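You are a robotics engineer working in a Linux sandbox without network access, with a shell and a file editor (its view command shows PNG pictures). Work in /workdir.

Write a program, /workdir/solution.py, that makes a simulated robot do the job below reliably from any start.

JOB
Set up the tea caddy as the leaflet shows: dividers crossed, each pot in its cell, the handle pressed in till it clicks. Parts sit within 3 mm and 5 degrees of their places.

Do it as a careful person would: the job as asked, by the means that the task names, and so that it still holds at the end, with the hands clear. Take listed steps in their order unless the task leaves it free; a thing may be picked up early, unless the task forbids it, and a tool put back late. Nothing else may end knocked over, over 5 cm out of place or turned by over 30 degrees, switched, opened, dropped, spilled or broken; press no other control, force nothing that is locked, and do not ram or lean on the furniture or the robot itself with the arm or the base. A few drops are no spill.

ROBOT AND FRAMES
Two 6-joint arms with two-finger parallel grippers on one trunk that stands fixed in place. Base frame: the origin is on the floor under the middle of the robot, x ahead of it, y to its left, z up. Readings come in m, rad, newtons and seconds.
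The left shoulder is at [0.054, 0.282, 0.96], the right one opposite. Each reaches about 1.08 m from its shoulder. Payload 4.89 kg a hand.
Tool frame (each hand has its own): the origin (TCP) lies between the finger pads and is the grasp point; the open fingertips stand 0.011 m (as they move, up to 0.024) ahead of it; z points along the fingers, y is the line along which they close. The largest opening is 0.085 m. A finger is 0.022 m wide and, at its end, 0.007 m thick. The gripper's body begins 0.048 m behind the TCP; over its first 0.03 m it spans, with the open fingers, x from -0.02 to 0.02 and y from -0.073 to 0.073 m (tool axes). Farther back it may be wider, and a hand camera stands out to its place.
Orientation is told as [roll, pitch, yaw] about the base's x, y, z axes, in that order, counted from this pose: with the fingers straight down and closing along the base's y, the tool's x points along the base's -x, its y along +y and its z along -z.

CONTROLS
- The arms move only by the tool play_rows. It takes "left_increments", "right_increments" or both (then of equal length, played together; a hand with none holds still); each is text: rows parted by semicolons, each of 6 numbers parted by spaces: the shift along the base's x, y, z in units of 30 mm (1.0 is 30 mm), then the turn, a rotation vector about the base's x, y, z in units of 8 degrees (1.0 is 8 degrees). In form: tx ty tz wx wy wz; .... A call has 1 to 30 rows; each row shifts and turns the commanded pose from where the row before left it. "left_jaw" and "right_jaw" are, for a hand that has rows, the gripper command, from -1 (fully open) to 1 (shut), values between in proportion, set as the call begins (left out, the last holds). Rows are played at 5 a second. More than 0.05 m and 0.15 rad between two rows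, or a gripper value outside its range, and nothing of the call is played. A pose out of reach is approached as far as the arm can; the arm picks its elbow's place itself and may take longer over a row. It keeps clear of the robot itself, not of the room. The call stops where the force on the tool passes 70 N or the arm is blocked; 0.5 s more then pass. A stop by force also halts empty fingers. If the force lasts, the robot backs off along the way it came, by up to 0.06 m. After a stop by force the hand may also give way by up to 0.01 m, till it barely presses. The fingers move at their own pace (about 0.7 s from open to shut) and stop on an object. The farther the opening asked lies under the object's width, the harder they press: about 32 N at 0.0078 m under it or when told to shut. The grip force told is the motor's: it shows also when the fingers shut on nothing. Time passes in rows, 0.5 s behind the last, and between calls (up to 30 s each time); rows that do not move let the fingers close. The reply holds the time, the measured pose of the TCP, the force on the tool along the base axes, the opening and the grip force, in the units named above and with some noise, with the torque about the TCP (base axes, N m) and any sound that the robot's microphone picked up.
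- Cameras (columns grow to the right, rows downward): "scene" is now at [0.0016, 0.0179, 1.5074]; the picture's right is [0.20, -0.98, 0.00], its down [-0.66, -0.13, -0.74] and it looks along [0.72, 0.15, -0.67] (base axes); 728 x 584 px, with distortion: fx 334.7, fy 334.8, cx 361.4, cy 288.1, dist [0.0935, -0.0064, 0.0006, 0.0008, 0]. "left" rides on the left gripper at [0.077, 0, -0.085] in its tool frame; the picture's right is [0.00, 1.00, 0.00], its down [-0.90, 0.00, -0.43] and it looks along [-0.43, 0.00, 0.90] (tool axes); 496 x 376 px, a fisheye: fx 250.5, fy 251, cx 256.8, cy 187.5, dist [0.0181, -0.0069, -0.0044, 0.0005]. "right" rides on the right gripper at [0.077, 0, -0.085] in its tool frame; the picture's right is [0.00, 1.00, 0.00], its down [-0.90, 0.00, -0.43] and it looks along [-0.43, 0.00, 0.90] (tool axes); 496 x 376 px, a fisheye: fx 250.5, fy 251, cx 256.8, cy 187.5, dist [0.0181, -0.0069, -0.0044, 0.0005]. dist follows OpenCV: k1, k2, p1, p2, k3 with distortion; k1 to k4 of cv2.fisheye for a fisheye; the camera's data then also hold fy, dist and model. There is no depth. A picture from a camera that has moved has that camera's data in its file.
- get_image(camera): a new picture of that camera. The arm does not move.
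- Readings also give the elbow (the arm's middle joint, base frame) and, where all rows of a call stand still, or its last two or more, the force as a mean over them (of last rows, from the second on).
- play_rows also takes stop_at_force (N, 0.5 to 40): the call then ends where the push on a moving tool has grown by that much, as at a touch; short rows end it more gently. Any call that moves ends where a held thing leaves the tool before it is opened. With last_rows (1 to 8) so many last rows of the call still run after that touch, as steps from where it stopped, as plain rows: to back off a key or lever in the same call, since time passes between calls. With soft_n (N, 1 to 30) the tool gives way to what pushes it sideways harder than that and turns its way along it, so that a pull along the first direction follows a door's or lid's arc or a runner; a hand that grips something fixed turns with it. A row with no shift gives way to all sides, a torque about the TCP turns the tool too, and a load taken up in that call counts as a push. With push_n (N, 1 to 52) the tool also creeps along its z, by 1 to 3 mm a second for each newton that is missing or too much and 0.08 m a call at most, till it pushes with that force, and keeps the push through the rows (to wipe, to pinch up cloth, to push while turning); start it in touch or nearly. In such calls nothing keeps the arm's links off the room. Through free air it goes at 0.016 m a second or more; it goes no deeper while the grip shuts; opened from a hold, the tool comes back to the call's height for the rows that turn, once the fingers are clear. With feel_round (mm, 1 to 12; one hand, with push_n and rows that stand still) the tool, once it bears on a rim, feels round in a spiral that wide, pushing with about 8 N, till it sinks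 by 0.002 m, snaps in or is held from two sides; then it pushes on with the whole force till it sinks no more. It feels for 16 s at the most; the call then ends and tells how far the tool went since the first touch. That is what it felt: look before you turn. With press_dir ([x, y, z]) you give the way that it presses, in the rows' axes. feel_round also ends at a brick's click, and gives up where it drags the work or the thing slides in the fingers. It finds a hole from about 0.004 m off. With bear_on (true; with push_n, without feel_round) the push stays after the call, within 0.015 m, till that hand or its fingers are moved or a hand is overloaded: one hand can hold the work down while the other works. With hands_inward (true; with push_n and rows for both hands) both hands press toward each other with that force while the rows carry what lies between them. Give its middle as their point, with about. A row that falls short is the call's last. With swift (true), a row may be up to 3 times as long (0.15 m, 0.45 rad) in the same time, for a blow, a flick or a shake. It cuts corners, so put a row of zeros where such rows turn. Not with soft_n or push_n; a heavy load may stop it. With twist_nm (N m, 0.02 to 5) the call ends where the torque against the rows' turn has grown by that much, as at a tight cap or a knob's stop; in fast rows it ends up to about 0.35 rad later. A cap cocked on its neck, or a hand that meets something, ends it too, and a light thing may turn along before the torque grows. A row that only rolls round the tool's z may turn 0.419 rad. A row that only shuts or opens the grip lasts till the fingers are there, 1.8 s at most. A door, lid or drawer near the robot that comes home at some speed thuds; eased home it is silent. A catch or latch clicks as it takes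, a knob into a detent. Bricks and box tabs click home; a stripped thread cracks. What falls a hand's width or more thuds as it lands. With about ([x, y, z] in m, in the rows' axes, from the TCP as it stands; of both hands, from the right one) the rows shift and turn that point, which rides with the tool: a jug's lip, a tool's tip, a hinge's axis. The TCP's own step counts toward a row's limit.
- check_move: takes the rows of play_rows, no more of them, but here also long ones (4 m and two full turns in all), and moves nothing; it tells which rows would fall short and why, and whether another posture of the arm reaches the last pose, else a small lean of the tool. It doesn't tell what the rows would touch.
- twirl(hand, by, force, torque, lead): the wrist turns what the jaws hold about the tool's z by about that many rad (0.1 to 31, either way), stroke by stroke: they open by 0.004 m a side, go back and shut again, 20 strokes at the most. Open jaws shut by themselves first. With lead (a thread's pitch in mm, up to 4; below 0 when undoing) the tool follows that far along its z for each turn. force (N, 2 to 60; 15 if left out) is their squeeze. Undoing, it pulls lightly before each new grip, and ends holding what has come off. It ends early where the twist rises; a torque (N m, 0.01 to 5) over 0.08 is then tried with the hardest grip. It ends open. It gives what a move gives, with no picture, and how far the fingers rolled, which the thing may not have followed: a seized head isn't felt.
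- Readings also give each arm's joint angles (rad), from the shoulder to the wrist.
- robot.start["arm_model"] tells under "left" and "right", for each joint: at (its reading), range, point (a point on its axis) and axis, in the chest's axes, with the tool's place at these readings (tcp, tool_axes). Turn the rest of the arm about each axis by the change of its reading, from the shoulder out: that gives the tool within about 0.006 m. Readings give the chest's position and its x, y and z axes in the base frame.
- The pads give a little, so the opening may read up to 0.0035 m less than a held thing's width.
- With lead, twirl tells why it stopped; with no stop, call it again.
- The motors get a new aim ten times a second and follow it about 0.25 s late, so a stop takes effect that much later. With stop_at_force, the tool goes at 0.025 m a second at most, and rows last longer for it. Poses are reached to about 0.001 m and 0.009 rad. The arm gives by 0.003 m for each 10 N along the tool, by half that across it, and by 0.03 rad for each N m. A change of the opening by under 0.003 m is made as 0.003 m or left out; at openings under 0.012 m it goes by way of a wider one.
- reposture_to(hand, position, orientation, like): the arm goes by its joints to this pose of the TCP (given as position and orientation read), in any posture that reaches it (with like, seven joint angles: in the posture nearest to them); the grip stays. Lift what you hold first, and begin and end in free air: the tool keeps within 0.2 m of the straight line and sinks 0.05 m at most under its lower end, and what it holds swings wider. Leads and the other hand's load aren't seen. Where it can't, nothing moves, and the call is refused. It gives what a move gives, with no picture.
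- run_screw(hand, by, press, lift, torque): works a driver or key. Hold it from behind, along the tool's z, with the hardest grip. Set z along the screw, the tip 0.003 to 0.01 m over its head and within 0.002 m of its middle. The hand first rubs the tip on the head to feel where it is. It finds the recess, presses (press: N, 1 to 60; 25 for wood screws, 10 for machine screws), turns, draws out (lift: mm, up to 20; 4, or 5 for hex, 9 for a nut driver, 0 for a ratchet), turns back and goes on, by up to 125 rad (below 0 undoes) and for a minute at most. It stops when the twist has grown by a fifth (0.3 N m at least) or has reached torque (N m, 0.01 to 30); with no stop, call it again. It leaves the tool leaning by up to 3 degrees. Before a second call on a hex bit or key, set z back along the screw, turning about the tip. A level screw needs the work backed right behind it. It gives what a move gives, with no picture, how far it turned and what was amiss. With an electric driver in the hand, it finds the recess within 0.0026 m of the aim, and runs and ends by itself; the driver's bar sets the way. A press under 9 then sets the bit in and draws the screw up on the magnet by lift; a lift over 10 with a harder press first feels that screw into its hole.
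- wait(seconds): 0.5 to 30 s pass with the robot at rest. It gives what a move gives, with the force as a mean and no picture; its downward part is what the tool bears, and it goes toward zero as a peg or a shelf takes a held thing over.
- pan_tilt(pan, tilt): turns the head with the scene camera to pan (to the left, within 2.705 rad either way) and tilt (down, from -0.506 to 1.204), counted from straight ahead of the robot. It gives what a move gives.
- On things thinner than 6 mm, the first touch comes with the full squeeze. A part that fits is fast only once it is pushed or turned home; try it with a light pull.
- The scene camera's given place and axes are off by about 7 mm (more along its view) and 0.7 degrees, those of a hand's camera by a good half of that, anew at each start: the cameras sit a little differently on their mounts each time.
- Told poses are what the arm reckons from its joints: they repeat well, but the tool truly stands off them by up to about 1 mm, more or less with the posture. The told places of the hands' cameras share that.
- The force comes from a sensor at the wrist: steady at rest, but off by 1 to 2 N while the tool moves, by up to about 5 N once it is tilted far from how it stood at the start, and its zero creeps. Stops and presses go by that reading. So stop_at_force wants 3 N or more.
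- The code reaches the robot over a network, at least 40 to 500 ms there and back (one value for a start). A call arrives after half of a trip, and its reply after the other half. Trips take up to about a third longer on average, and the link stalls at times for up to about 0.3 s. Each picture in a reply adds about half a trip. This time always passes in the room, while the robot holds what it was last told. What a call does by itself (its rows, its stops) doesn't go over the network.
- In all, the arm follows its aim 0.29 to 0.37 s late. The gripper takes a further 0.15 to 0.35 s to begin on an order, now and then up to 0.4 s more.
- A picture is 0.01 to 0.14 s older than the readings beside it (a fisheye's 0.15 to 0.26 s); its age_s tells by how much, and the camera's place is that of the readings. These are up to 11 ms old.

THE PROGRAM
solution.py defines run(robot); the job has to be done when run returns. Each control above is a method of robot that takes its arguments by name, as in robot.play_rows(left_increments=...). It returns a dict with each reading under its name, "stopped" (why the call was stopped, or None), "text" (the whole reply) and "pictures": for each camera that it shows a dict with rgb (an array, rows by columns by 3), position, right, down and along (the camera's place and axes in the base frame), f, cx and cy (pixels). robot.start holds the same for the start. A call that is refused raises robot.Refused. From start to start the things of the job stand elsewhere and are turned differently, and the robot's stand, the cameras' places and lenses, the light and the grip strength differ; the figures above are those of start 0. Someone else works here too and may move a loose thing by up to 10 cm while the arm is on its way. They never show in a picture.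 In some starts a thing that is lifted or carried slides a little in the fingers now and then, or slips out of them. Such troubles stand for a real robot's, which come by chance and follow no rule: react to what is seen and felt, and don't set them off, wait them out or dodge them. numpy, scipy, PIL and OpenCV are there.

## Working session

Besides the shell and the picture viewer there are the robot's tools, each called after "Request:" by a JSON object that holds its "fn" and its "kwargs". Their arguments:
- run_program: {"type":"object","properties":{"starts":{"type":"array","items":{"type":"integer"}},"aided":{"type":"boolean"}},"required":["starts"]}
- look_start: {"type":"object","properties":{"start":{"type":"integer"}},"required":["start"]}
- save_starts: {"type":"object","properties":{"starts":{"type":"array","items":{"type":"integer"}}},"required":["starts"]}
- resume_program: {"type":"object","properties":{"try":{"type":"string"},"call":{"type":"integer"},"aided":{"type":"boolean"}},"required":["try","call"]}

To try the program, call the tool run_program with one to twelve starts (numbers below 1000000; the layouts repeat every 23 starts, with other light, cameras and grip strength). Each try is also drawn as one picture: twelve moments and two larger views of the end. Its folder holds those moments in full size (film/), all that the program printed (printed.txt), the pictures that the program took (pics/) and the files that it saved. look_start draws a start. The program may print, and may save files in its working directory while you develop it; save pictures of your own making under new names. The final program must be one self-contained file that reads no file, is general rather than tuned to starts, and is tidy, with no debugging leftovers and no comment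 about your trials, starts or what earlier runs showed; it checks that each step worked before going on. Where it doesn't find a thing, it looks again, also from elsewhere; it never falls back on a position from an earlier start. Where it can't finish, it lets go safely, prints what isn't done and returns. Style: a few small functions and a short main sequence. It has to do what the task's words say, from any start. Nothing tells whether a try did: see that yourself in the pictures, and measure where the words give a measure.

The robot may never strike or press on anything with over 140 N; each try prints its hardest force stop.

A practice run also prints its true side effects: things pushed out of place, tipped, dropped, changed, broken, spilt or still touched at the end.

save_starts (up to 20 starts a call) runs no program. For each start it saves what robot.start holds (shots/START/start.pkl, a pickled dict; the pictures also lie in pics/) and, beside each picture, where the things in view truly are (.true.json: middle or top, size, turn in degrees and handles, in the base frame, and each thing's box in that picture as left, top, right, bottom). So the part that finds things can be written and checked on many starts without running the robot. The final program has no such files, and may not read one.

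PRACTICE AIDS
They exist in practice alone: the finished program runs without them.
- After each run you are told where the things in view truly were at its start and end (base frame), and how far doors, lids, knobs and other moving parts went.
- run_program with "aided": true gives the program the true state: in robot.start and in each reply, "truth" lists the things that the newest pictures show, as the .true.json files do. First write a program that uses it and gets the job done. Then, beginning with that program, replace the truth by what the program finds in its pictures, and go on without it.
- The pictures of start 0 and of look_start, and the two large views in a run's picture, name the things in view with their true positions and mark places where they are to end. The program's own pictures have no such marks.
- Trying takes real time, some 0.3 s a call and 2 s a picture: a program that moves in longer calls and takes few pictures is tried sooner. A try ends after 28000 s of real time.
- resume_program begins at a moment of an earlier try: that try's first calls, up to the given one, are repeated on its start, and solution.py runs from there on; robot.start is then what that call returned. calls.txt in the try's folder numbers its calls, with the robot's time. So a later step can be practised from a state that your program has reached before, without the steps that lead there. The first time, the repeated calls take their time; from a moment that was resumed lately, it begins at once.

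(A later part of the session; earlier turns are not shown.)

```bash
cd /workdir && cat src/b_vision.py
```

```text
# ---------------------------------------------------------------- pictures

GRID = 5 * MM
MOUNT_SLACK = (4 * MM, 4 * MM, 8 * MM, 0.007, 0.007, 0.007)
RESTING = (0.01, 0.01, 0.3 * MM, 0.0002, 0.0002, 0.1)
ROUGHLY = (0.01, 0.01, 4 * MM, 0.01, 0.01, 0.1)
LOOSELY = (0.01, 0.01, 0.01, 0.1, 0.1, 0.1)


class View:
    """A picture with its camera. `arm` is the arm that carries the camera, if any."""

    def __init__(self, picture, arm=None):
        self.picture, self.arm = picture, arm
        self.rgb = picture["rgb"].astype(np.float32)
        self.told = np.eye(4)
        axes = np.column_stack([picture[key] for key in ("right", "down", "along")])
        self.told[:3, :3], self.told[:3, 3] = Rotation.from_matrix(axes).as_matrix(), picture["position"]
        self.opening = arm.opening if arm else None
        self.free = self.unblocked()

    @property
    def camera(self):
        return self.told @ self.arm.correction if self.arm else self.told

    @property
    def eye(self):
        return self.camera[:3, 3]

    @property
    def tool(self):
        return self.told @ inv(self.arm.mount)

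    def lens(self, points):
        """Pixels of points that are given in the camera's frame."""
        x, y, z = np.moveaxis(points, -1, 0)
        k = self.picture["dist"]
        if self.picture["model"] == "fisheye":
            radius = np.hypot(x, y) + 1e-9
            angle = np.minimum(np.arctan2(radius, z), 1.6)
            gain = angle * np.polyval([k[3], k[2], k[1], k[0], 1], angle ** 2) / radius
            u, v = x * gain, y * gain
        else:
            x, y = (np.clip(a / np.maximum(z, MM), -2, 2) for a in (x, y))
            r2 = x * x + y * y
            gain = np.polyval([k[4], k[1], k[0], 1], r2)
            u = x * gain + 2 * k[2] * x * y + k[3] * (r2 + 2 * x * x)
            v = y * gain + 2 * k[3] * x * y + k[2] * (r2 + 2 * y * y)
        return np.stack([u * self.picture["f"] + self.picture["cx"],
                         v * self.picture["fy"] + self.picture["cy"]], -1)

    def pixels(self, points):
        return self.lens(apply(inv(self.camera), points))

    def covered(self, boxes, pose):
        """The pixels that boxes at a pose take up."""
        mask = np.zeros(self.rgb.shape[:2], np.uint8)
        for low, high in boxes:
            corners = np.array(list(itertools.product(*np.linspace(low, high, 3).T)))
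            cv2.fillConvexPoly(mask, cv2.convexHull(self.pixels(apply(pose, corners)).astype(np.int32)), 1)
        return mask > 0

    def unblocked(self):
        """The pixels that show neither the picture's border nor the camera's own gripper."""
        free = np.zeros(self.rgb.shape[:2], np.uint8)
        free[2:-2, 2:-2] = 1
        if self.arm:
            rows, columns = np.indices(free.shape)
            free[np.hypot(columns - self.picture["cx"], rows - self.picture["cy"]) > 1.04 * self.picture["f"]] = 0
            free[self.covered([b for b in gripper(round(self.opening / MM)).boxes if b[1, 0] < 0.06], self.tool)] = 0
        return cv2.erode(free, np.ones((5, 5), np.uint8)) > 0

    def sample(self, image, pixels, *layer):
        columns = np.clip(np.rint(pixels[..., 0]).astype(int), 0, image.shape[1] - 1)
        rows = np.clip(np.rint(pixels[..., 1]).astype(int), 0, image.shape[0] - 1)
        return image[(rows, columns) + layer]

    def shows(self, points, others=()):
        """Which of these points are in plain view."""
        seen = self.sample(self.free, self.pixels(points))
        for other in others:
            seen[seen] = ~other.hides(self.eye, points[seen])
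        return seen

    def tones(self):
        """Each pixel's colour against that of the table, in the terms of COLOURS."""
        logs = np.log(cv2.GaussianBlur(self.rgb, (0, 0), 1.0) + 4)
        tones = np.dstack([logs[..., 0] - logs[..., 1], logs[..., 2] - logs[..., 1], np.log(np.exp(logs).mean(2))])
        some = tones[self.free & (self.rgb.max(2) < 250)][::5]
        table = np.array([0.09, -0.22])
        for radius in (0.16, 0.1):
            pale = some[norm(some[:, :2] - table, axis=1) < radius]
            level = np.percentile(pale[:, 2], 80) if len(pale) > 100 else some[:, 2].max()
            if len(pale) > 100:
                table = np.median(pale[pale[:, 2] > level - 0.15, :2], axis=0)
        return tones - np.float32([*table, level])

    def likeness(self, colour):
        middle, spread = np.float32(COLOURS[colour])
        return np.exp(-0.5 * (((self.tones - middle) / spread) ** 2).sum(2) ** 1.5 / 4)

    def edges(self):
        """From 0 to 1: how clearly an edge crosses each of eight directions at each pixel."""
        smooth = cv2.GaussianBlur(self.rgb, (0, 0), 1.0)
        down, right = np.gradient(smooth, axis=(0, 1)) / (norm(smooth, axis=2, keepdims=True) + 40)
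        contrasts = np.dstack([norm(np.cos(a) * right + np.sin(a) * down, axis=2)
                               for a in np.arange(8, dtype=np.float32) * np.float32(np.pi / 8)])
        aligned = contrasts / (contrasts.max(2, keepdims=True) + 1e-6)
        return np.minimum(contrasts / 0.04, 1) * aligned ** 6

    def normals(self, points, tangents):
        """Pixels of outline points, the outline's normals there, and the normals' direction numbers."""
        pixels = self.pixels(points)
        normals = unit(self.pixels(points + tangents * MM) - pixels)[..., ::-1] * [1, -1]
        return pixels, normals, np.rint(np.arctan2(normals[..., 1], normals[..., 0]) * 8 / np.pi).astype(int) % 8

    def nearest_edges(self, pixels, normals, reach):
        """Offset (px) and weight of the best edge within reach along each normal."""
        steps = np.arange(-reach - 1.5, reach + 1.6, 0.5)
        profile = 0
        for aside in (-1.5, 0, 1.5):
            at = (pixels + aside * normals[:, ::-1] * [1, -1])[:, None] + steps[:, None] * normals[:, None]
            profile += cv2.remap(self.rgb, at.astype(np.float32), None, cv2.INTER_CUBIC) / 3
        slope = norm(profile[:, 3:] - profile[:, :-3], axis=2)
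        contrast = (slope / (norm(profile[:, 3:] + profile[:, :-3], axis=2) / 2 + 40))[:, 1:-1]
        offsets = steps[1:-4] + 0.75
        before, here, after = slope[:, :-2], slope[:, 1:-1], slope[:, 2:]
        peaks = np.where((here >= before) & (here > after) & (contrast > 0.03), np.minimum(contrast, 0.2), 0)
        best = np.arange(len(pixels)), (peaks * np.exp(-(offsets / reach) ** 2)).argmax(1)
        fine = 0.25 * (before - after) / np.minimum(before - 2 * here + after, -1e-6)
        return (offsets + fine.clip(-0.5, 0.5))[best], peaks[best] / 0.2


def visible_outline(view, shape, pose, others, most=2000):
    """The shape's outline points in plain view: in the shape's frame, then as in View.normals."""
    points, tangents = shape.outline(apply(inv(pose), view.eye), 1 + len(shape.points) // most)
    placed, tangents = apply(pose, points), tangents @ pose[:3, :3].T
    seen = norm(np.cross(unit(placed - view.eye), tangents), axis=1) > 0.2
    if others is not None:
        seen &= view.shows(placed, others)
    return (points[seen], *view.normals(placed[seen], tangents[seen]))


def fit(views, shape, start, slack, others=(), reaches=(6, 3, 1.5, 1.5), axes=np.eye(4), guesses=None):
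    """The pose near `start` that lays the shape's outline on the edges in the views.

    `slack` is how far it may be off, as shifts and turns about `axes`. With `guesses`, the pose
    as each view alone has it, the camera's place on its gripper is corrected too.
    """
    pivot = axes.copy()
    pivot[:3, 3] = apply(start, shape.middle)
    stiffness = 1 / np.r_[slack, MOUNT_SLACK if guesses else [1e-9] * 6] ** 2
    arm, state, pose = views[0].arm, np.zeros(12), start
    correction = arm.correction if guesses else None
    for stage, reach in enumerate(reaches):
        matches = []
        for view, guess in zip(views, guesses if guesses and not stage else itertools.repeat(pose)):
            points, pixels, normals, _ = visible_outline(view, shape, guess, others)
            if len(points):
                offsets, weights = view.nearest_edges(pixels, normals, reach if guess is pose else 1.5)
                matches.append((view, points, pixels + offsets[:, None] * normals, normals, weights))
        for _ in range(4):
            hessian, gradient = np.diag(stiffness), stiffness * state
            for view, points, targets, normals, weights in matches:
                seen = apply(inv(view.camera) @ pose, points)
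                pixels = view.lens(seen)
                misses = ((pixels - targets) * normals).sum(1)
                pull = np.column_stack([((view.lens(seen + d) - pixels) * normals).sum(1) / 1e-5
                                        for d in np.eye(3) * 1e-5])
                turned = pull @ (inv(view.camera) @ pivot)[:3, :3]
                levers = apply(inv(pivot) @ pose, points) - state[:3]
                jacobian = np.hstack([turned, np.cross(levers, turned), -pull, -np.cross(seen, pull)])
                trust = 2 * weights / (1 + (misses / (0.3 * reach)) ** 2)
                hessian = hessian + jacobian.T @ (jacobian * trust[:, None])
                gradient = gradient + jacobian.T @ (misses * trust)
            state -= np.linalg.solve(hessian, gradient)
            pose = pivot @ frame(*state[:6]) @ inv(pivot) @ start
            if guesses:
                arm.correction = correction @ frame(*state[6:])
    return pose


def share_in_view(view, thing, others):
    """The share of a thing's outline on the camera's side that nothing else hides."""
    seen, whole = (len(visible_outline(view, thing.shape, thing.pose, hiding, 400)[0]) for hiding in (others, None))
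    return seen / max(1, whole)


def matched(view, thing, others):
    """A thing's outline points in plain view, and from 0 to 1 how well each lies on an edge."""
    points, pixels, normals, directions = visible_outline(view, thing.shape, thing.pose, others)
    if not len(points):
        return points, np.zeros(0)
    offsets, weights = view.nearest_edges(pixels, normals, 2.5)
    return points, (weights > 0) * np.exp(-(offsets / 1.2) ** 2) * np.minimum(2 * view.sample(view.edges, pixels, directions), 1)


def agreement(view, thing, others=()):
    """From 0 to 1: how well the view bears out that the thing is at its pose."""
    met, core = matched(view, thing, others)[1], apply(thing.pose, thing.shape.core)
    core = core[view.shows(core, others)]
    if len(met) < 30 or len(core) < 2 or share_in_view(view, thing, others) < 0.2:
        return 0.0
    colour = view.sample(view.likeness(thing.colour), view.pixels(core)).mean()
    return met.sum() / (len(met) + 10) * min(1.0, colour / 0.6)


def colour_scores(view, thing, centre, radius, stances):
    """How well the colour suits each stance at each point of a grid around `centre`."""
    likeness = view.likeness(thing.colour) * view.free
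    margin, size = 26, 2 * round(radius / GRID) + 1
    ground = centre + grid(radius + margin * GRID, GRID)

    @functools.cache
    def layer(height):
        return view.sample(likeness, view.pixels(ground + [0, 0, height * GRID])).reshape(size + 2 * margin, -1)

    core = thing.shape.core[::1 + len(thing.shape.core) // 32]
    return np.array([np.mean([layer(k)[i:i + size, j:j + size] for i, j, k in cells], axis=0)
                     for cells in (np.rint(apply(s, core) / GRID).astype(int) + [margin, margin, 0] for s in stances)])


def candidates(view, thing, centre, radius, stances, count=5):
    """The likeliest rough poses of a thing that stands in one of `stances` around `centre`."""
    tiles = 2 * round(radius / (9 * GRID)) + 1
    colours = colour_scores(view, thing, centre, (9 * tiles - 1) / 2 * GRID, stances)
    colours = colours.reshape(-1, tiles, 9, tiles, 9).swapaxes(2, 3).reshape(-1, 81)
    spread = int(np.clip(0.003 * view.picture["f"] / norm(view.eye - centre), 1, 6))
    edges = cv2.dilate(view.edges, np.ones((2 * spread + 1,) * 2, np.uint8))
    edges[~view.free] = 0.4
    places = list(itertools.product(stances, centre + 9 * grid(tiles // 2 * GRID, GRID)))
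    shifts, found, best = grid(4 * GRID, GRID), [], colours.max(1)
    for index in np.argsort(-best)[:min(300, (best > max(0.3, min(0.6, 0.75 * best.max()))).sum())]:
        pose = frame(*places[index][1]) @ places[index][0]
        points, _, _, directions = visible_outline(view, thing.shape, pose, None, most=200)
        shape = view.sample(edges, view.pixels(apply(pose, points) + shifts[:, None]), directions)
        scores = shape.mean(1) * np.minimum(colours[index] / 0.7, 1)
        found.append((scores.max(), frame(*shifts[scores.argmax()]) @ pose))
    return [pose for _, pose in sorted(found, key=cost_of)[-count:]]


def upright(thing, span=np.pi):
    """Stances of a standing thing, turned by up to `span` from its known heading."""
    steps = int(min(span, np.pi / len(thing.shape.turns)) / (5.9 * DEG)) * (thing.shape is not POT)
    return [frame(yaw=heading(thing.pose) + step * 6 * DEG) for step in range(-steps, steps + 1)]


def search(view, thing, centre, radius, stances, others):
    """The agreement and pose of the best match for a thing in one view; its known pose is favoured."""
    known, matches = thing.pose, []
    slack = ROUGHLY if view.arm and not view.arm.calibrated else RESTING
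    resting = on_table(known)
    for guess in [resting] + candidates(view, thing, centre, radius, stances):
        thing.pose = fit([view], thing.shape, guess, slack, others)
        matches.append((agreement(view, thing, others) - 0.04 * (guess is not resting), thing.pose))
    thing.pose = known
    return max(matches, key=cost_of)


def clues(view, thing, others):
    """A view's edges, spread out, and its likeness to a thing's colour; dimmed where others explain them."""
    known, likeness = np.zeros(view.edges.shape, np.uint8), view.likeness(thing.colour)
    for other in others:
        _, pixels, _, directions = visible_outline(view, other.shape, other.pose, [o for o in others if o is not other])
        for turn in (-1, 0, 1):
            known[(*np.rint(pixels).astype(int).T[::-1], (directions + turn) % 8)] = 1
        if other.colour == thing.colour:
            likeness[view.covered(other.shape.boxes, other.pose)] *= 0.5
    edges = view.edges * (1 - np.float32(0.7) * cv2.dilate(known, np.ones((4, 4), np.uint8)))
    edges = sum(cv2.dilate(edges, np.ones((size, size), np.uint8)) for size in (1, 3, 7, 13)) / 4
    edges[~view.free], likeness[~view.free] = 0.3, 0.4
    return edges, likeness


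@functools.cache
def outlines(shape):
    """Many bearings, and for each the shape's outline from there: points about its middle, and tangents."""
    bearings = unit(np.random.default_rng(0).normal(size=(400, 3)))
    seen = [np.array(shape.outline(shape.middle + 0.3 * bearing)) for bearing in bearings]
    seen = np.array([outline[:, np.linspace(0, outline.shape[1] - 1, 56).astype(int)] for outline in seen])
    seen[:, 0] -= shape.middle
    return bearings, seen


def rate(view, edges, likeness, shape, turns, middles):
    """A quick stand-in for the agreement, for many poses at once."""
    bearings, seen = outlines(shape)
    turning, middles = turns.as_matrix().swapaxes(1, 2), middles[:, None]
    seen = seen[(turns.inv().apply(view.eye - middles[:, 0]) @ bearings.T).argmax(1)] @ turning[:, None]
    pixels, _, directions = view.normals(seen[:, 0] + middles, seen[:, 1])
    colours = view.sample(likeness, view.pixels((shape.core - shape.middle) @ turning + middles))
    sunk = np.clip((TABLE_HEIGHT - (seen[:, 0] + middles)[..., 2].min(1)) / 0.01, 0, 1)
    return view.sample(edges, pixels, directions).mean(1) * np.minimum(colours.mean(1) / 0.7, 1) * (1 - sunk ** 2)


def scatter(random, shape, centre, radius, count):
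    """Random turns and middles of a shape around `centre`. Most of them lie or stand on the table."""
    rolls = random.choice([0, 90, 90, 90], count) * DEG
    askew = random.normal(size=(count, 3)) * random.choice([0.02, 0.2, 1.2], (count, 1))
    turns = Rotation.from_euler("xz", np.c_[rolls, random.uniform(0, 2 * np.pi, count)]) * Rotation.from_rotvec(askew)
    lowest = (turns.as_matrix()[:, 2] @ (shape.points[::10] - shape.middle).T).min(1)
    heights = TABLE_HEIGHT - lowest + random.choice([0, 0, 0, 10, 10, 30, 52, 70], count) * MM
    return turns, np.c_[centre[:2] + random.uniform(-radius, radius, (count, 2)), heights]


def tumbled(views, thing, centre, radius, others):
    """The likeliest rough poses of a thing that lies in any way around `centre`. Random guesses climb."""
    random, shape = np.random.default_rng(1), thing.shape
    evidence = [(view, *clues(view, thing, others)) for view in views]

    def rating(turns, middles):
        return np.hstack([sum(rate(*clue, shape, turns[i:i + 2000], middles[i:i + 2000]) for clue in evidence)
                          for i in range(0, len(turns), 2000)])

    turns, middles = scatter(random, shape, centre, radius, 60000)
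    scores = rating(turns, middles)
    for count, rounds in ((2500, 8), (800, 20), (250, 40), (80, 80)):
        best = np.argsort(-scores)[:count]
        turns, middles, scores = turns[best], middles[best], scores[best]
        for _ in range(rounds):
            steps = random.normal(size=(2, count, 3)) * 0.1 ** random.random((2, count, 1))
            tried = turns * Rotation.from_rotvec(0.3 * steps[0] * (1 if shape is POT else [2, 0.5, 0.5]))
            moved = middles + 0.01 * steps[1]
            new = rating(tried, moved)
            better = new > scores
            turns[better], middles[better], scores[better] = tried[better], moved[better], new[better]
    poses = [shifted(np.eye(4), middles[i], turns[i].as_rotvec()) @ frame(*-shape.middle) for i in np.argsort(-scores)]
    return distinct(poses, lambda pose: np.r_[apply(pose, shape.middle), 0.03 * abs(pose[:3, 2])], 6 * MM)[:6]


def distinct(items, place_of, apart):
    """The items whose places lie apart from those of the items before them."""
    kept = []
    for item in items:
        if all(norm(place_of(item) - place_of(other)) > apart for other in kept):
            kept.append(item)
    return kept


def plausibility(thing, others):
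    """From 0 to 1; less where a thing would float, or sink into the table or into other things."""
    gap = min(thing.points[:, 2].min() - TABLE_HEIGHT, *map(thing.gap, others))
    inside = np.any([other.distance(apply(thing.pose, thing.shape.core)) < 0 for other in others], axis=0)
    return (1 - inside.mean()) * (1.0 if abs(gap) < 5 * MM else 0.7)


def notch_evidence(views, divider, others):
    """The evidence for a divider's notches, which alone tell which way up it is."""
    points, met = map(np.concatenate, zip(*(matched(view, divider, others) for view in views)))
    met = met[(abs(points - divider.shape.middle)[:, ::2] < [40 * MM, 20.9 * MM]).all(1)]
    return (met - 0.41).sum()


def best_fit(views, thing, guesses, others):
    """Gives a thing the best fit from these guesses, each also tried upside down. Returns the agreement."""
    sides, matches = (np.eye(4), frame(*thing.shape.middle, roll=np.pi) @ frame(*-thing.shape.middle)), []
    for guess, side in itertools.product(guesses, sides):
        thing.pose = fit(views, thing.shape, guess @ side, LOOSELY, others)
        scores = sorted(agreement(view, thing, others) for view in views)
        matches.append((np.mean(scores[len(views) // 3:]) * plausibility(thing, others), thing.pose))
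    score, best = max(matches, key=cost_of)
    ways_up = []
    for side in sides[:2 if thing.shape in (SHORT, LONG) else 1]:
        thing.pose = best @ side
        ways_up.append((notch_evidence(views, thing, others), thing.pose))
    thing.pose = max(ways_up, key=cost_of)[1]
    return score


def lettering(view, wall, others):
    """How much the middle of a long wall varies along its length; None if it can't be seen well."""
    face = np.array([[(x, -64.6, z) for x in range(-60, 61)] for z in range(16, 38)]) * MM
    points = apply(wall, face)
    seen = view.shows(points.reshape(-1, 3), others).reshape(points.shape[:2]).all(0)
    if -unit(view.eye - points.mean((0, 1))) @ wall[:3, 1] < 0.22 or seen.sum() < 45:
        return None
    patch = np.log(cv2.remap(view.rgb[..., 0], view.pixels(points).astype(np.float32), None, cv2.INTER_CUBIC) + 10)
    detail = ndimage.gaussian_filter(patch, (2, 1)) - ndimage.gaussian_filter(patch, (2, 6))
    note('patch', patch, seen)  # dbg
    return np.percentile(np.abs(detail[:, seen]).max(0), 50)
```

```bash
cd /workdir && cat src/d_scene.py src/f_job.py
```

```text
# ---------------------------------------------------------------- knowing where things are

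CERTAIN, SURE, LIKELY, FAINT = 0.58, 0.5, 0.36, 0.22
LYING = (0.01, 0.01, 0.2 * MM, 0.003, 0.003, 0.1)
ON_THE_TABLE = (0.02, 0.02, 1e-5, 1e-5, 1e-5, 0.1)


class Scene:
    """The arms, the things on the table as last seen, the latest view, and the grips that missed."""

    def __init__(self, robot):
        self.robot, self.spread, self.view, self.misses = robot, None, None, []
        self.left, self.right = self.arms = Arm(robot, "left"), Arm(robot, "right")
        self.caddy, self.rack = Thing("caddy", CADDY, "oak"), Thing("rack", RACK, "beech")
        self.parts = leaflet()
        for part in self.parts:
            if part.slot is not None:
                part.carrier, part.seat, part.local = self.rack, part.slot, part.slot
        self.things = [self.caddy, self.rack] + self.parts

    def others(self, thing):
        return [other for other in self.things if other is not thing]

    @property
    def unheld(self):
        return [thing for thing in self.things if thing.carrier not in self.arms]

    def riders(self, carrier):
        return [part for part in self.parts if part.carrier is carrier]

    def partner(self, arm):
        return self.right if arm is self.left else self.left

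    def beyond(self, points):
        """How far points lie outside the part of the table over which the things were spread."""
        return (points[..., :2] @ self.spread.equations[:, :2].T + self.spread.equations[:, 2]).max(-1)

    def sought(self, thing):
        """What to look for, and what may hide it. Wooden parts count as one with their carrier."""
        riders = [part for part in self.riders(thing) if part.shape is not POT]
        boxes = [np.sort(apply(part.seat, b), axis=0).round(6) for part in riders for b in part.shape.boxes]
        if not riders:
            return thing, self.others(thing)
        if thing is self.rack:
            laden = Thing(thing.name, Blocks([*boxes, RACK.boxes[0]], boxes, RACK.turns, 3 * MM), riders[0].colour)
        else:
            laden = Thing(thing.name, Blocks([*CADDY.boxes, *boxes], RIM), thing.colour)
        laden.pose = thing.pose
        return laden, [other for other in self.others(thing) if other not in riders]

    def match(self, views, thing, centre, radius, span=np.pi, least=SURE):
        """Takes over a standing thing's pose from the view that shows it best. False if none does."""
        sought, others = self.sought(thing)
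        centre, stances = np.array([*centre[:2], TABLE_HEIGHT]), upright(thing, span)
        score, pose = max((search(view, sought, centre, radius, stances, others) for view in views), key=cost_of)
        note('match', views, thing, score, pose, radius)  # dbg
        if score > least:
            thing.pose = on_table(pose)
        return score > least

    def follow(self, thing):
        """Finds a loose thing in the latest view, at or near its known pose."""
        if thing in self.parts and not thing.stands:
            known, seen = thing.pose, self.refine(thing, LYING) > FAINT
            thing.pose = thing.pose if seen else known
            return seen
        return any(self.match([self.view], thing, thing.middle, *manner)
                   for manner in ((0.02, 6 * DEG), (0.13, 40 * DEG), (0.02, 6 * DEG, LIKELY)))

    def look(self, arm, focus=None):
        """Takes a picture and keeps up with the loose things in it, the one in focus aside."""
        view = self.view = arm.look()
        note('view', view, self)  # dbg
        for thing in self.things:
            if thing.carrier or thing is focus or norm(thing.middle - view.eye) > 0.4 or not arm.calibrated:
                continue
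            sought, others = self.sought(thing)
            if share_in_view(view, sought, others) > 0.6 and agreement(view, sought, others) < SURE:
                self.follow(thing)
        return view

    def around(self, arm, point, distance, turn=0.0):
        """New views of a point from several sides."""
        for twist, lean, aside in ((-90, 0, 0.06), (0, 10, 0.06), (90, 0, 0.06), (30, 25, -0.03)):
            pose = arm.vantage(point, distance, turn + twist * DEG, aside, lean * DEG)
            if pose is not None:
                travel(self, arm, pose, opening=0.085)
                yield self.look(arm)

    def lookouts(self, centre):
        """New views of a place on the table, from one standpoint after another."""
        arm = next((arm for arm in self.arms if self.riders(arm)), self.left)
        for shift in ((0, 0), (0, -0.15), (0, 0.15), (-0.15, 0), (0.15, 0)):
            pose = arm.vantage(np.array([*(centre[:2] + shift), TABLE_HEIGHT]), 0.22, aside=0.03)
            if pose is not None:
                travel(self, arm, pose, opening=None if self.riders(arm) else 0.085)
                yield self.look(arm)
        travel(self, arm, arm.rest)
        yield View(self.robot.get_image(camera="scene")["pictures"]["scene"])

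    def find(self, thing, centre, radius):
        """Looks for a standing thing from several places until it is found."""
        if not any(self.match([view], thing, centre, radius) for view in self.lookouts(centre)):
            raise Stuck(f"the {thing.name} was not found")

    def find_lost(self, part, guesses):
        """Looks for a part that may lie in any way: where it was lost, then farther off."""
        others, last, guesses, best = self.others(part), part.middle[:2], guesses + [part.pose], (0.0, None)
        shifts = np.array([(0, 0), (0, -0.22), (-0.18, 0), (0.18, 0), (0, 0.22), (-0.18, -0.3), (0.18, -0.3), (0, -0.5)])
        places = distinct(np.clip(last + shifts, self.spread.min_bound, self.spread.max_bound), np.array, 0.08)
        for place in places + places[:1]:
            centre, part.carrier, part.local = np.array([*place, TABLE_HEIGHT]), None, frame(*last, -9)
            views = list(self.around(self.left, centre, 0.2))
            if len(views) > 1:
                score = best_fit(views, part, guesses + tumbled(views, part, centre, 0.2, others), others)
                note('tumbled', views, part, score, part.pose, centre)  # dbg
                best = max(best, (score, part.pose), key=cost_of)
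            if best[0] > (SURE if part.shape is POT else CERTAIN):
                break
        if best[0] < LIKELY:
            raise Stuck(f"the {part.name} was not found")
        part.pose = best[1]

    def confirm(self, arm, thing):
        """Looks at a loose thing from where the hand is. True if it is still about where it was."""
        known = thing.pose
        self.look(arm, thing)
        if self.follow(thing):
            return norm((thing.pose - known)[:3, 3]) < 0.012 and norm(turn_between(known, thing.pose)) < 5 * DEG
        if thing in self.parts:
            raise Mishap(f"the {thing.name} is not where it was")
        self.find(thing, thing.middle, 0.2)
        return False

    def refine(self, part, slack, axes=np.eye(4)):
        """Fits a part to the latest view. Returns the agreement."""
        part.pose = fit([self.view], part.shape, part.pose, slack, self.others(part), axes=axes)
        note('refine', self, part, slack)  # dbg
        return agreement(self.view, part, self.others(part))


def survey(scene):
    """Finds all things, calibrates the left camera and tells the caddy's front from its back."""
    pictures, left = scene.robot.start["pictures"], scene.left
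    head = View(pictures["scene"])
    views = [head] + [View(pictures[arm.hand], arm) for arm in scene.arms]
    ahead = head.camera[:3, 2]
    middle = head.eye + ahead * (TABLE_HEIGHT - head.eye[2]) / ahead[2]
    loose = [thing for thing in scene.things if not thing.carrier]
    for thing in [thing for thing in loose if not scene.match(views, thing, middle, 0.5)]:
        scene.find(thing, middle, 0.5)
    views = calibrate(scene, left)
    for thing in loose[1:]:
        scene.match(views, thing, thing.middle, 0.02, 6 * DEG)
    face_front(scene, views)
    left.swing_limit = left.posture(raised(scene.parts[-1].pose, 0.1) @ DOWN)[0] + 1.5 * DEG
    scene.spread = ConvexHull(np.vstack([thing.points[:, :2] for thing in loose]))


def align(scene, views, start, along):
    """Fits the caddy and the camera's mount together, from a guess at the mount's error along the view."""
    arm, (whole, others) = views[0].arm, scene.sought(scene.caddy)
    arm.correction, whole.pose = frame(z=along), start
    guesses = [search(view, whole, start[:3, 3], 0.02, upright(whole, 6 * DEG), others)[1] for view in views]
    whole.pose = fit(views, whole.shape, start, ON_THE_TABLE, others, (20, 3, 1.5, 1.5), guesses=guesses)
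    scores = [agreement(view, whole, others) for view in views]
    note('calibrated', arm, whole, scores, along)  # dbg
    return np.mean(scores) * (min(scores) > LIKELY), arm.correction, whole.pose


def calibrate(scene, arm):
    """Finds how the camera truly sits on its gripper, from views of the caddy. Returns the views."""
    for _ in range(3):
        start = scene.caddy.pose
        square = wrap(4 * (heading(start) - np.arctan2(*(start[:3, 3] - arm.base)[1::-1]))) / 4
        views = list(scene.around(arm, apply(start, 0.05 * UP), 0.08, square))
        if len(views) > 2:
            fits = [align(scene, views, start, along * MM) for along in (-20, -10, 0, 10, 20)]
            score, arm.correction, scene.caddy.pose = max(fits, key=cost_of)
            if score > SURE:
                arm.calibrated = True
                return views
        arm.correction, scene.caddy.pose = np.eye(4), start
        scene.find(scene.caddy, start[:3, 3], 0.3)
    raise Stuck("the caddy could not be measured")


def face_front(scene, views):
    """Turns the caddy's pose so that its lettered wall is the front."""
    caddy, votes = scene.caddy, 0.0
    for view, (turn, sign) in itertools.product(views, ((0.0, 1), (np.pi, -1))):
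        marks = lettering(view, caddy.pose @ frame(yaw=turn), scene.others(caddy))
        note('lettering', turn, marks, heading(caddy.pose))  # dbg
        if marks is not None:
            votes += sign * np.log(marks / 0.055)
    if votes < 0:
        caddy.pose = caddy.pose @ frame(yaw=np.pi)


# ---------------------------------------------------------------- handling the parts

IN_RACK = (4 * MM, 1.5 * MM, 0.05 * MM, 0.01, 0.0002, 0.02)
IN_PLACE = (2 * MM, 2 * MM, 0.3 * MM, 0.002, 0.002, 0.02)
CAUGHT, TOLERANCE = 16 * MM, 2.4 * MM

# How a part may sit between the pads: as gripped, slid or twisted. For each, how far it may be
# off level (mm), in height (mm) and in turn (rad), and how much more clearly that must show.
SLIDES = {
    SHORT: ((0.01, 0.02, 0.0003, 0.0), (0.06, 2, 0.0003, 0.1), (0.12, 4, 0.05, 0.15)),
    LONG: ((0.01, 0.02, 0.0003, 0.0), (0.06, 2, 0.0003, 0.1), (0.12, 4, 0.05, 0.15)),
    HANDLE: ((0.02, 0.02, 0.0003, 0.0), (2, 2, 0.0003, 0.0), (4, 4, 0.05, 0.06)),
    POT: ((0.02, 0.02, 0.0003, 0.0), (0.06, 2, 0.0003, 0.0), (4, 4, 0.05, 0.09)),
}


def pick(scene, part, arm, grip):
    """Grips a part after a close look. False if it has moved, so that a new plan is needed."""
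    if not arm.calibrated:
        calibrate(scene, arm)
    travel(scene, arm, part.pose @ grip.rock @ grip.tool, opening=grip.opening)
    if not scene.confirm(arm, part.carrier or part):
        return False
    if part.carrier:
        part.local = frame(*part.local[:2, 3], part.seat[2, 3], yaw=heading(part.local))
        if scene.refine(part, IN_RACK, part.pose) < LIKELY:
            raise Mishap(f"the {part.name} is not where it was")
    goal = part.pose @ grip.rock @ grip.tool
    if not has_room(scene.things, goal, grip.opening, 0.0):
        return False
    over = backed_off(skyline(scene.things), hand_points(grip.opening), goal)
    arm.settle(over, 2)
    arm.probe((goal - over)[:3, 3], force=5, step=4 * MM)
    scene.misses.append(goal)
    shut_on(part, arm, grip, goal)
    scene.misses.clear()
    return True


def shut_on(part, arm, grip, goal):
    """Shuts the fingers, which should stand at `goal`, and checks that they hold the part."""
    if norm((arm.pose - goal)[:3, 3]) > 5 * MM:
        raise Mishap(f"the fingers met something on the way to the {part.name}")
    arm.go(opening=0.0, still=5)
    note('gripped', arm, part)  # dbg
    if abs(arm.opening - grip.width) > 3.5 * MM:
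        raise Mishap(f"the {part.name} is not between the fingers")
    short = apply(inv(arm.pose), goal[:3, 3])
    part.carrier, part.local, arm.held_width = arm, frame(short[0], 0, short[2]) @ inv(grip.tool), arm.opening


def check_grip(scene, part):
    """Measures how a part sits in the fingers, and returns the agreement. A slide must show clearly."""
    gripped, results = part.pose, []
    for slide, (level, height, turn, penalty) in itertools.product(np.arange(4) * 4 * MM, SLIDES[part.shape]):
        part.pose = raised(gripped, -slide)
        slack = (level * MM, 0.5 * MM, height * MM, 0.004, turn, 0.006)
        score = scene.refine(part, slack, pad_axes(part.carrier.pose))
        results.append((score - penalty - 0.05 * (slide > 0), part.local))
    score, part.local = max(results, key=cost_of)
    note('held', part, results)  # dbg
    return score


def hand_over(scene, part, given, taker, grip):
    """Passes a part from the hand that holds it by the grip `given` to the other hand."""
    giver = part.carrier
    pose = meeting(scene, part.shape, {giver: given, taker: grip})
    if pose is None:
        raise Mishap(f"there is no room to pass the {part.name} on")
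    travel(scene, giver, pose @ inv(part.local))
    travel(scene, taker, part.pose @ grip.tool @ frame(z=-0.1), opening=grip.opening + RELEASE, alone=False)
    try:
        taker.settle(part.pose @ grip.tool @ frame(z=-0.045), 1)
        scene.look(scene.left)
        check_grip(scene, part)
        goal = part.pose @ grip.tool
        taker.settle(goal @ frame(z=-0.04), 1)
        taker.probe(0.04 * goal[:3, 2], force=5, step=4 * MM)
        shut_on(part, taker, grip, goal)
    finally:
        free = scene.partner(part.carrier)
        free.go(opening=(grip if free is taker else given).opening + RELEASE, still=4)
        free.go(free.aim @ frame(z=-0.1), step=0.015)


def push(scene, part):
    """Pushes a fallen part gently out of a tight spot with the fingertips."""
    arm, start, shift = plan_push(scene, part)
    note('say', 'DRAG', part.name, fmt(start @ DOWN), np.round(shift * 1e3))  # dbg
    travel(scene, arm, start, opening=NARROW)
    arm.sink(start[2, 3], step=4 * MM)
    arm.probe(shift, force=6, step=4 * MM)
    part.pose = frame(*shift) @ part.pose
    arm.go(frame(*-0.01 * unit(shift)) @ raised(arm.aim, 0.005))


def within_reach(scene, part, targets):
    """The first target that suits the way the part is held, turned as is easiest for the arm."""
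    arm, heights = part.carrier, skyline(scene.others(part))
    for target in (target for target in targets if arm.calibrated or not target.carrier):
        turn = best_turn(scene, arm, part, pose_of(target), inv(part.local), arm.held_width + RELEASE, heights)[1]
        if turn is not None:
            return target._replace(place=target.place @ turn)
    lay_down(scene, part)
    raise Mishap(f"no place for the {part.name} was in reach")


def take_aim(scene, part, target):
    """Holds the part just over a target, corrected by close looks. False if the target has moved."""
    arm = part.carrier
    travel(scene, arm, pose_of(target) @ inv(part.local))
    for tries in (1, 4) if target.depth and part.shape is not POT else (2,):
        if not target.carrier:
            scene.look(arm)
        elif not scene.confirm(arm, target.carrier):
            return False
        if arm.calibrated and check_grip(scene, part) < 0.3 and part.shape is not POT:
            lay_down(scene, part)
            raise Mishap(f"the {part.name} sat askew in the fingers")
        arm.settle(raised(pose_of(target), target.depth + 0.018) @ inv(part.local), tries)
    return True


def lower(part, target):
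    """Lowers the held part, feeling round where it catches. True if it came down to the target."""
    arm = part.carrier
    height = (pose_of(target) @ inv(part.local))[2, 3]
    arm.sink(height - 6 * MM)
    note('lowered', arm, height)  # dbg
    for radius in (2, 3):
        if target.depth and arm.holds_on and arm.pose[2, 3] > height + CAUGHT:
            arm.go(push_n=6, feel_round=radius, press_dir=[0, 0, -1])
            note('lowered', arm, height)  # dbg
    if not arm.holds_on:
        raise Mishap(f"the {part.name} slipped out")
    if target.depth and 2.5 * MM < arm.pose[2, 3] - height < CAUGHT:
        arm.sink(height - 6 * MM, force=10)
        note('lowered', arm, height)  # dbg
    return arm.pose[2, 3] < height + CAUGHT


def press(arm):
    """Pushes down, harder each time, until a click is heard. False if there is none."""
    for force in (25, 32, 40):
        arm.sink(arm.pose[2, 3] - 0.03, force=force, step=3 * MM)
        if arm.reply.get("heard"):
            return True
    return False


def let_go(scene, arm):
    """Opens the fingers a little and lifts the hand clear."""
    arm.go(opening=arm.opening + RELEASE, still=4)
    travel(scene, arm, arm.aim, alone=False)


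def lay_down(scene, part):
    """Lays a part on a free spot of the table, just as it is held."""
    arm = part.carrier
    goals = [frame(*(spot - part.middle)[:2]) @ arm.aim for spot in free_spots(scene, part)]
    travel(scene, arm, next((goal for goal in goals if arm.strain(goal) < np.inf), arm.aim))
    arm.sink(TABLE_HEIGHT, step=4 * MM)
    part.ride(None)
    let_go(scene, arm)


def put(scene, part, targets):
    """Sets the held part down at the first target in reach. True if it is seen or heard to sit there."""
    arm = part.carrier
    for attempt in range(3):
        target = within_reach(scene, part, targets)
        in_line = not attempt and part.misfit(raised(pose_of(target), (part.pose - pose_of(target))[2, 3])) < 2 * MM
        if (in_line or take_aim(scene, part, target)) and lower(part, target):
            break
    else:
        raise Mishap(f"the {part.name} did not go in")
    clicked = part.shape is HANDLE and target.carrier is scene.caddy and press(arm)
    seated = (part.pose - pose_of(target))[2, 3] < 3 * MM
    part.carrier, part.seat, part.local = target.carrier, target.place, target.place
    let_go(scene, arm)
    if arm.calibrated and target.carrier:
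        scene.confirm(arm, target.carrier)
        seated &= scene.refine(part, IN_PLACE, part.pose) > LIKELY and part.misfit(pose_of(target)) < TOLERANCE
    return seated or clicked


def advance(scene, part, target):
    """Takes a part to its target; a fallen one first to a stopover. False if it needs a new look then."""
    fallen, stops = tilt(part.pose) > 15 * DEG, stopovers(scene, part)
    targets = stops + [target] if fallen else [target] + stops
    steps = plan(scene, part, targets)
    if not steps:
        push(scene, part)
        return False
    note('plan', part, steps)  # dbg
    if not pick(scene, part, *steps[0]):
        return True
    for (_, given), step in itertools.pairwise(steps):
        hand_over(scene, part, given, *step)
    return put(scene, part, targets) and not fallen


def recover(scene, part, target):
    """Sets the part down if it is still held, or else frees the hands and finds it. True if its pose is known."""
    if part.carrier in scene.arms and part.carrier.holds_on:
        return put(scene, part, stopovers(scene, part) + [target])
    part.ride(None)
    for arm in scene.arms:
        let_go(scene, arm)
    scene.find_lost(part, [pose_of(target)] + [scene.rack.pose @ slot for slot in [part.slot] if slot is not None])
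    if part.misfit(pose_of(target)) < TOLERANCE and not (target.depth and part.shape is HANDLE):
        part.ride(target.carrier)
        part.seat = target.place
    return True


def bring(scene, part, target):
    """Takes a part to a target. After a mishap it goes on from where the part is then."""
    known = True
    for _ in range(24):
        if known and part.carrier is target.carrier and np.allclose(part.seat[:, 3], target.place[:, 3]):
            return
        try:
            known = (advance if known else recover)(scene, part, target)
        except Mishap as mishap:
            print(f"Trying again: {mishap}.")
            known = False
    raise Stuck(f"the {part.name} could not be put in its place")


def withdraw(scene):
    """Lays down whatever is still held and takes both hands away."""
    for arm in scene.arms:
        for part in scene.riders(arm):
            lay_down(scene, part)
    for arm in scene.arms:
        travel(scene, arm, arm.rest)


def run(robot):
    scene = Scene(robot)
    note('scene', scene)  # dbg
    try:
        survey(scene)
        for part in scene.parts:
            if part.shape is LONG:
                # The handle stands too close behind the long divider for the hand.
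                bring(scene, scene.parts[-1], Target(scene.rack, HANDLE_ASIDE))
            bring(scene, part, Target(scene.caddy, part.home, HANDLING[part.shape].depth))
    except (Stuck, Mishap, robot.Refused) as reason:
        undone = ", ".join(part.name for part in scene.parts if part.carrier is not scene.caddy)
        print(f"Stopped, as {reason}. Not in place: {undone}.")
    with contextlib.suppress(Mishap, robot.Refused):
        withdraw(scene)
```

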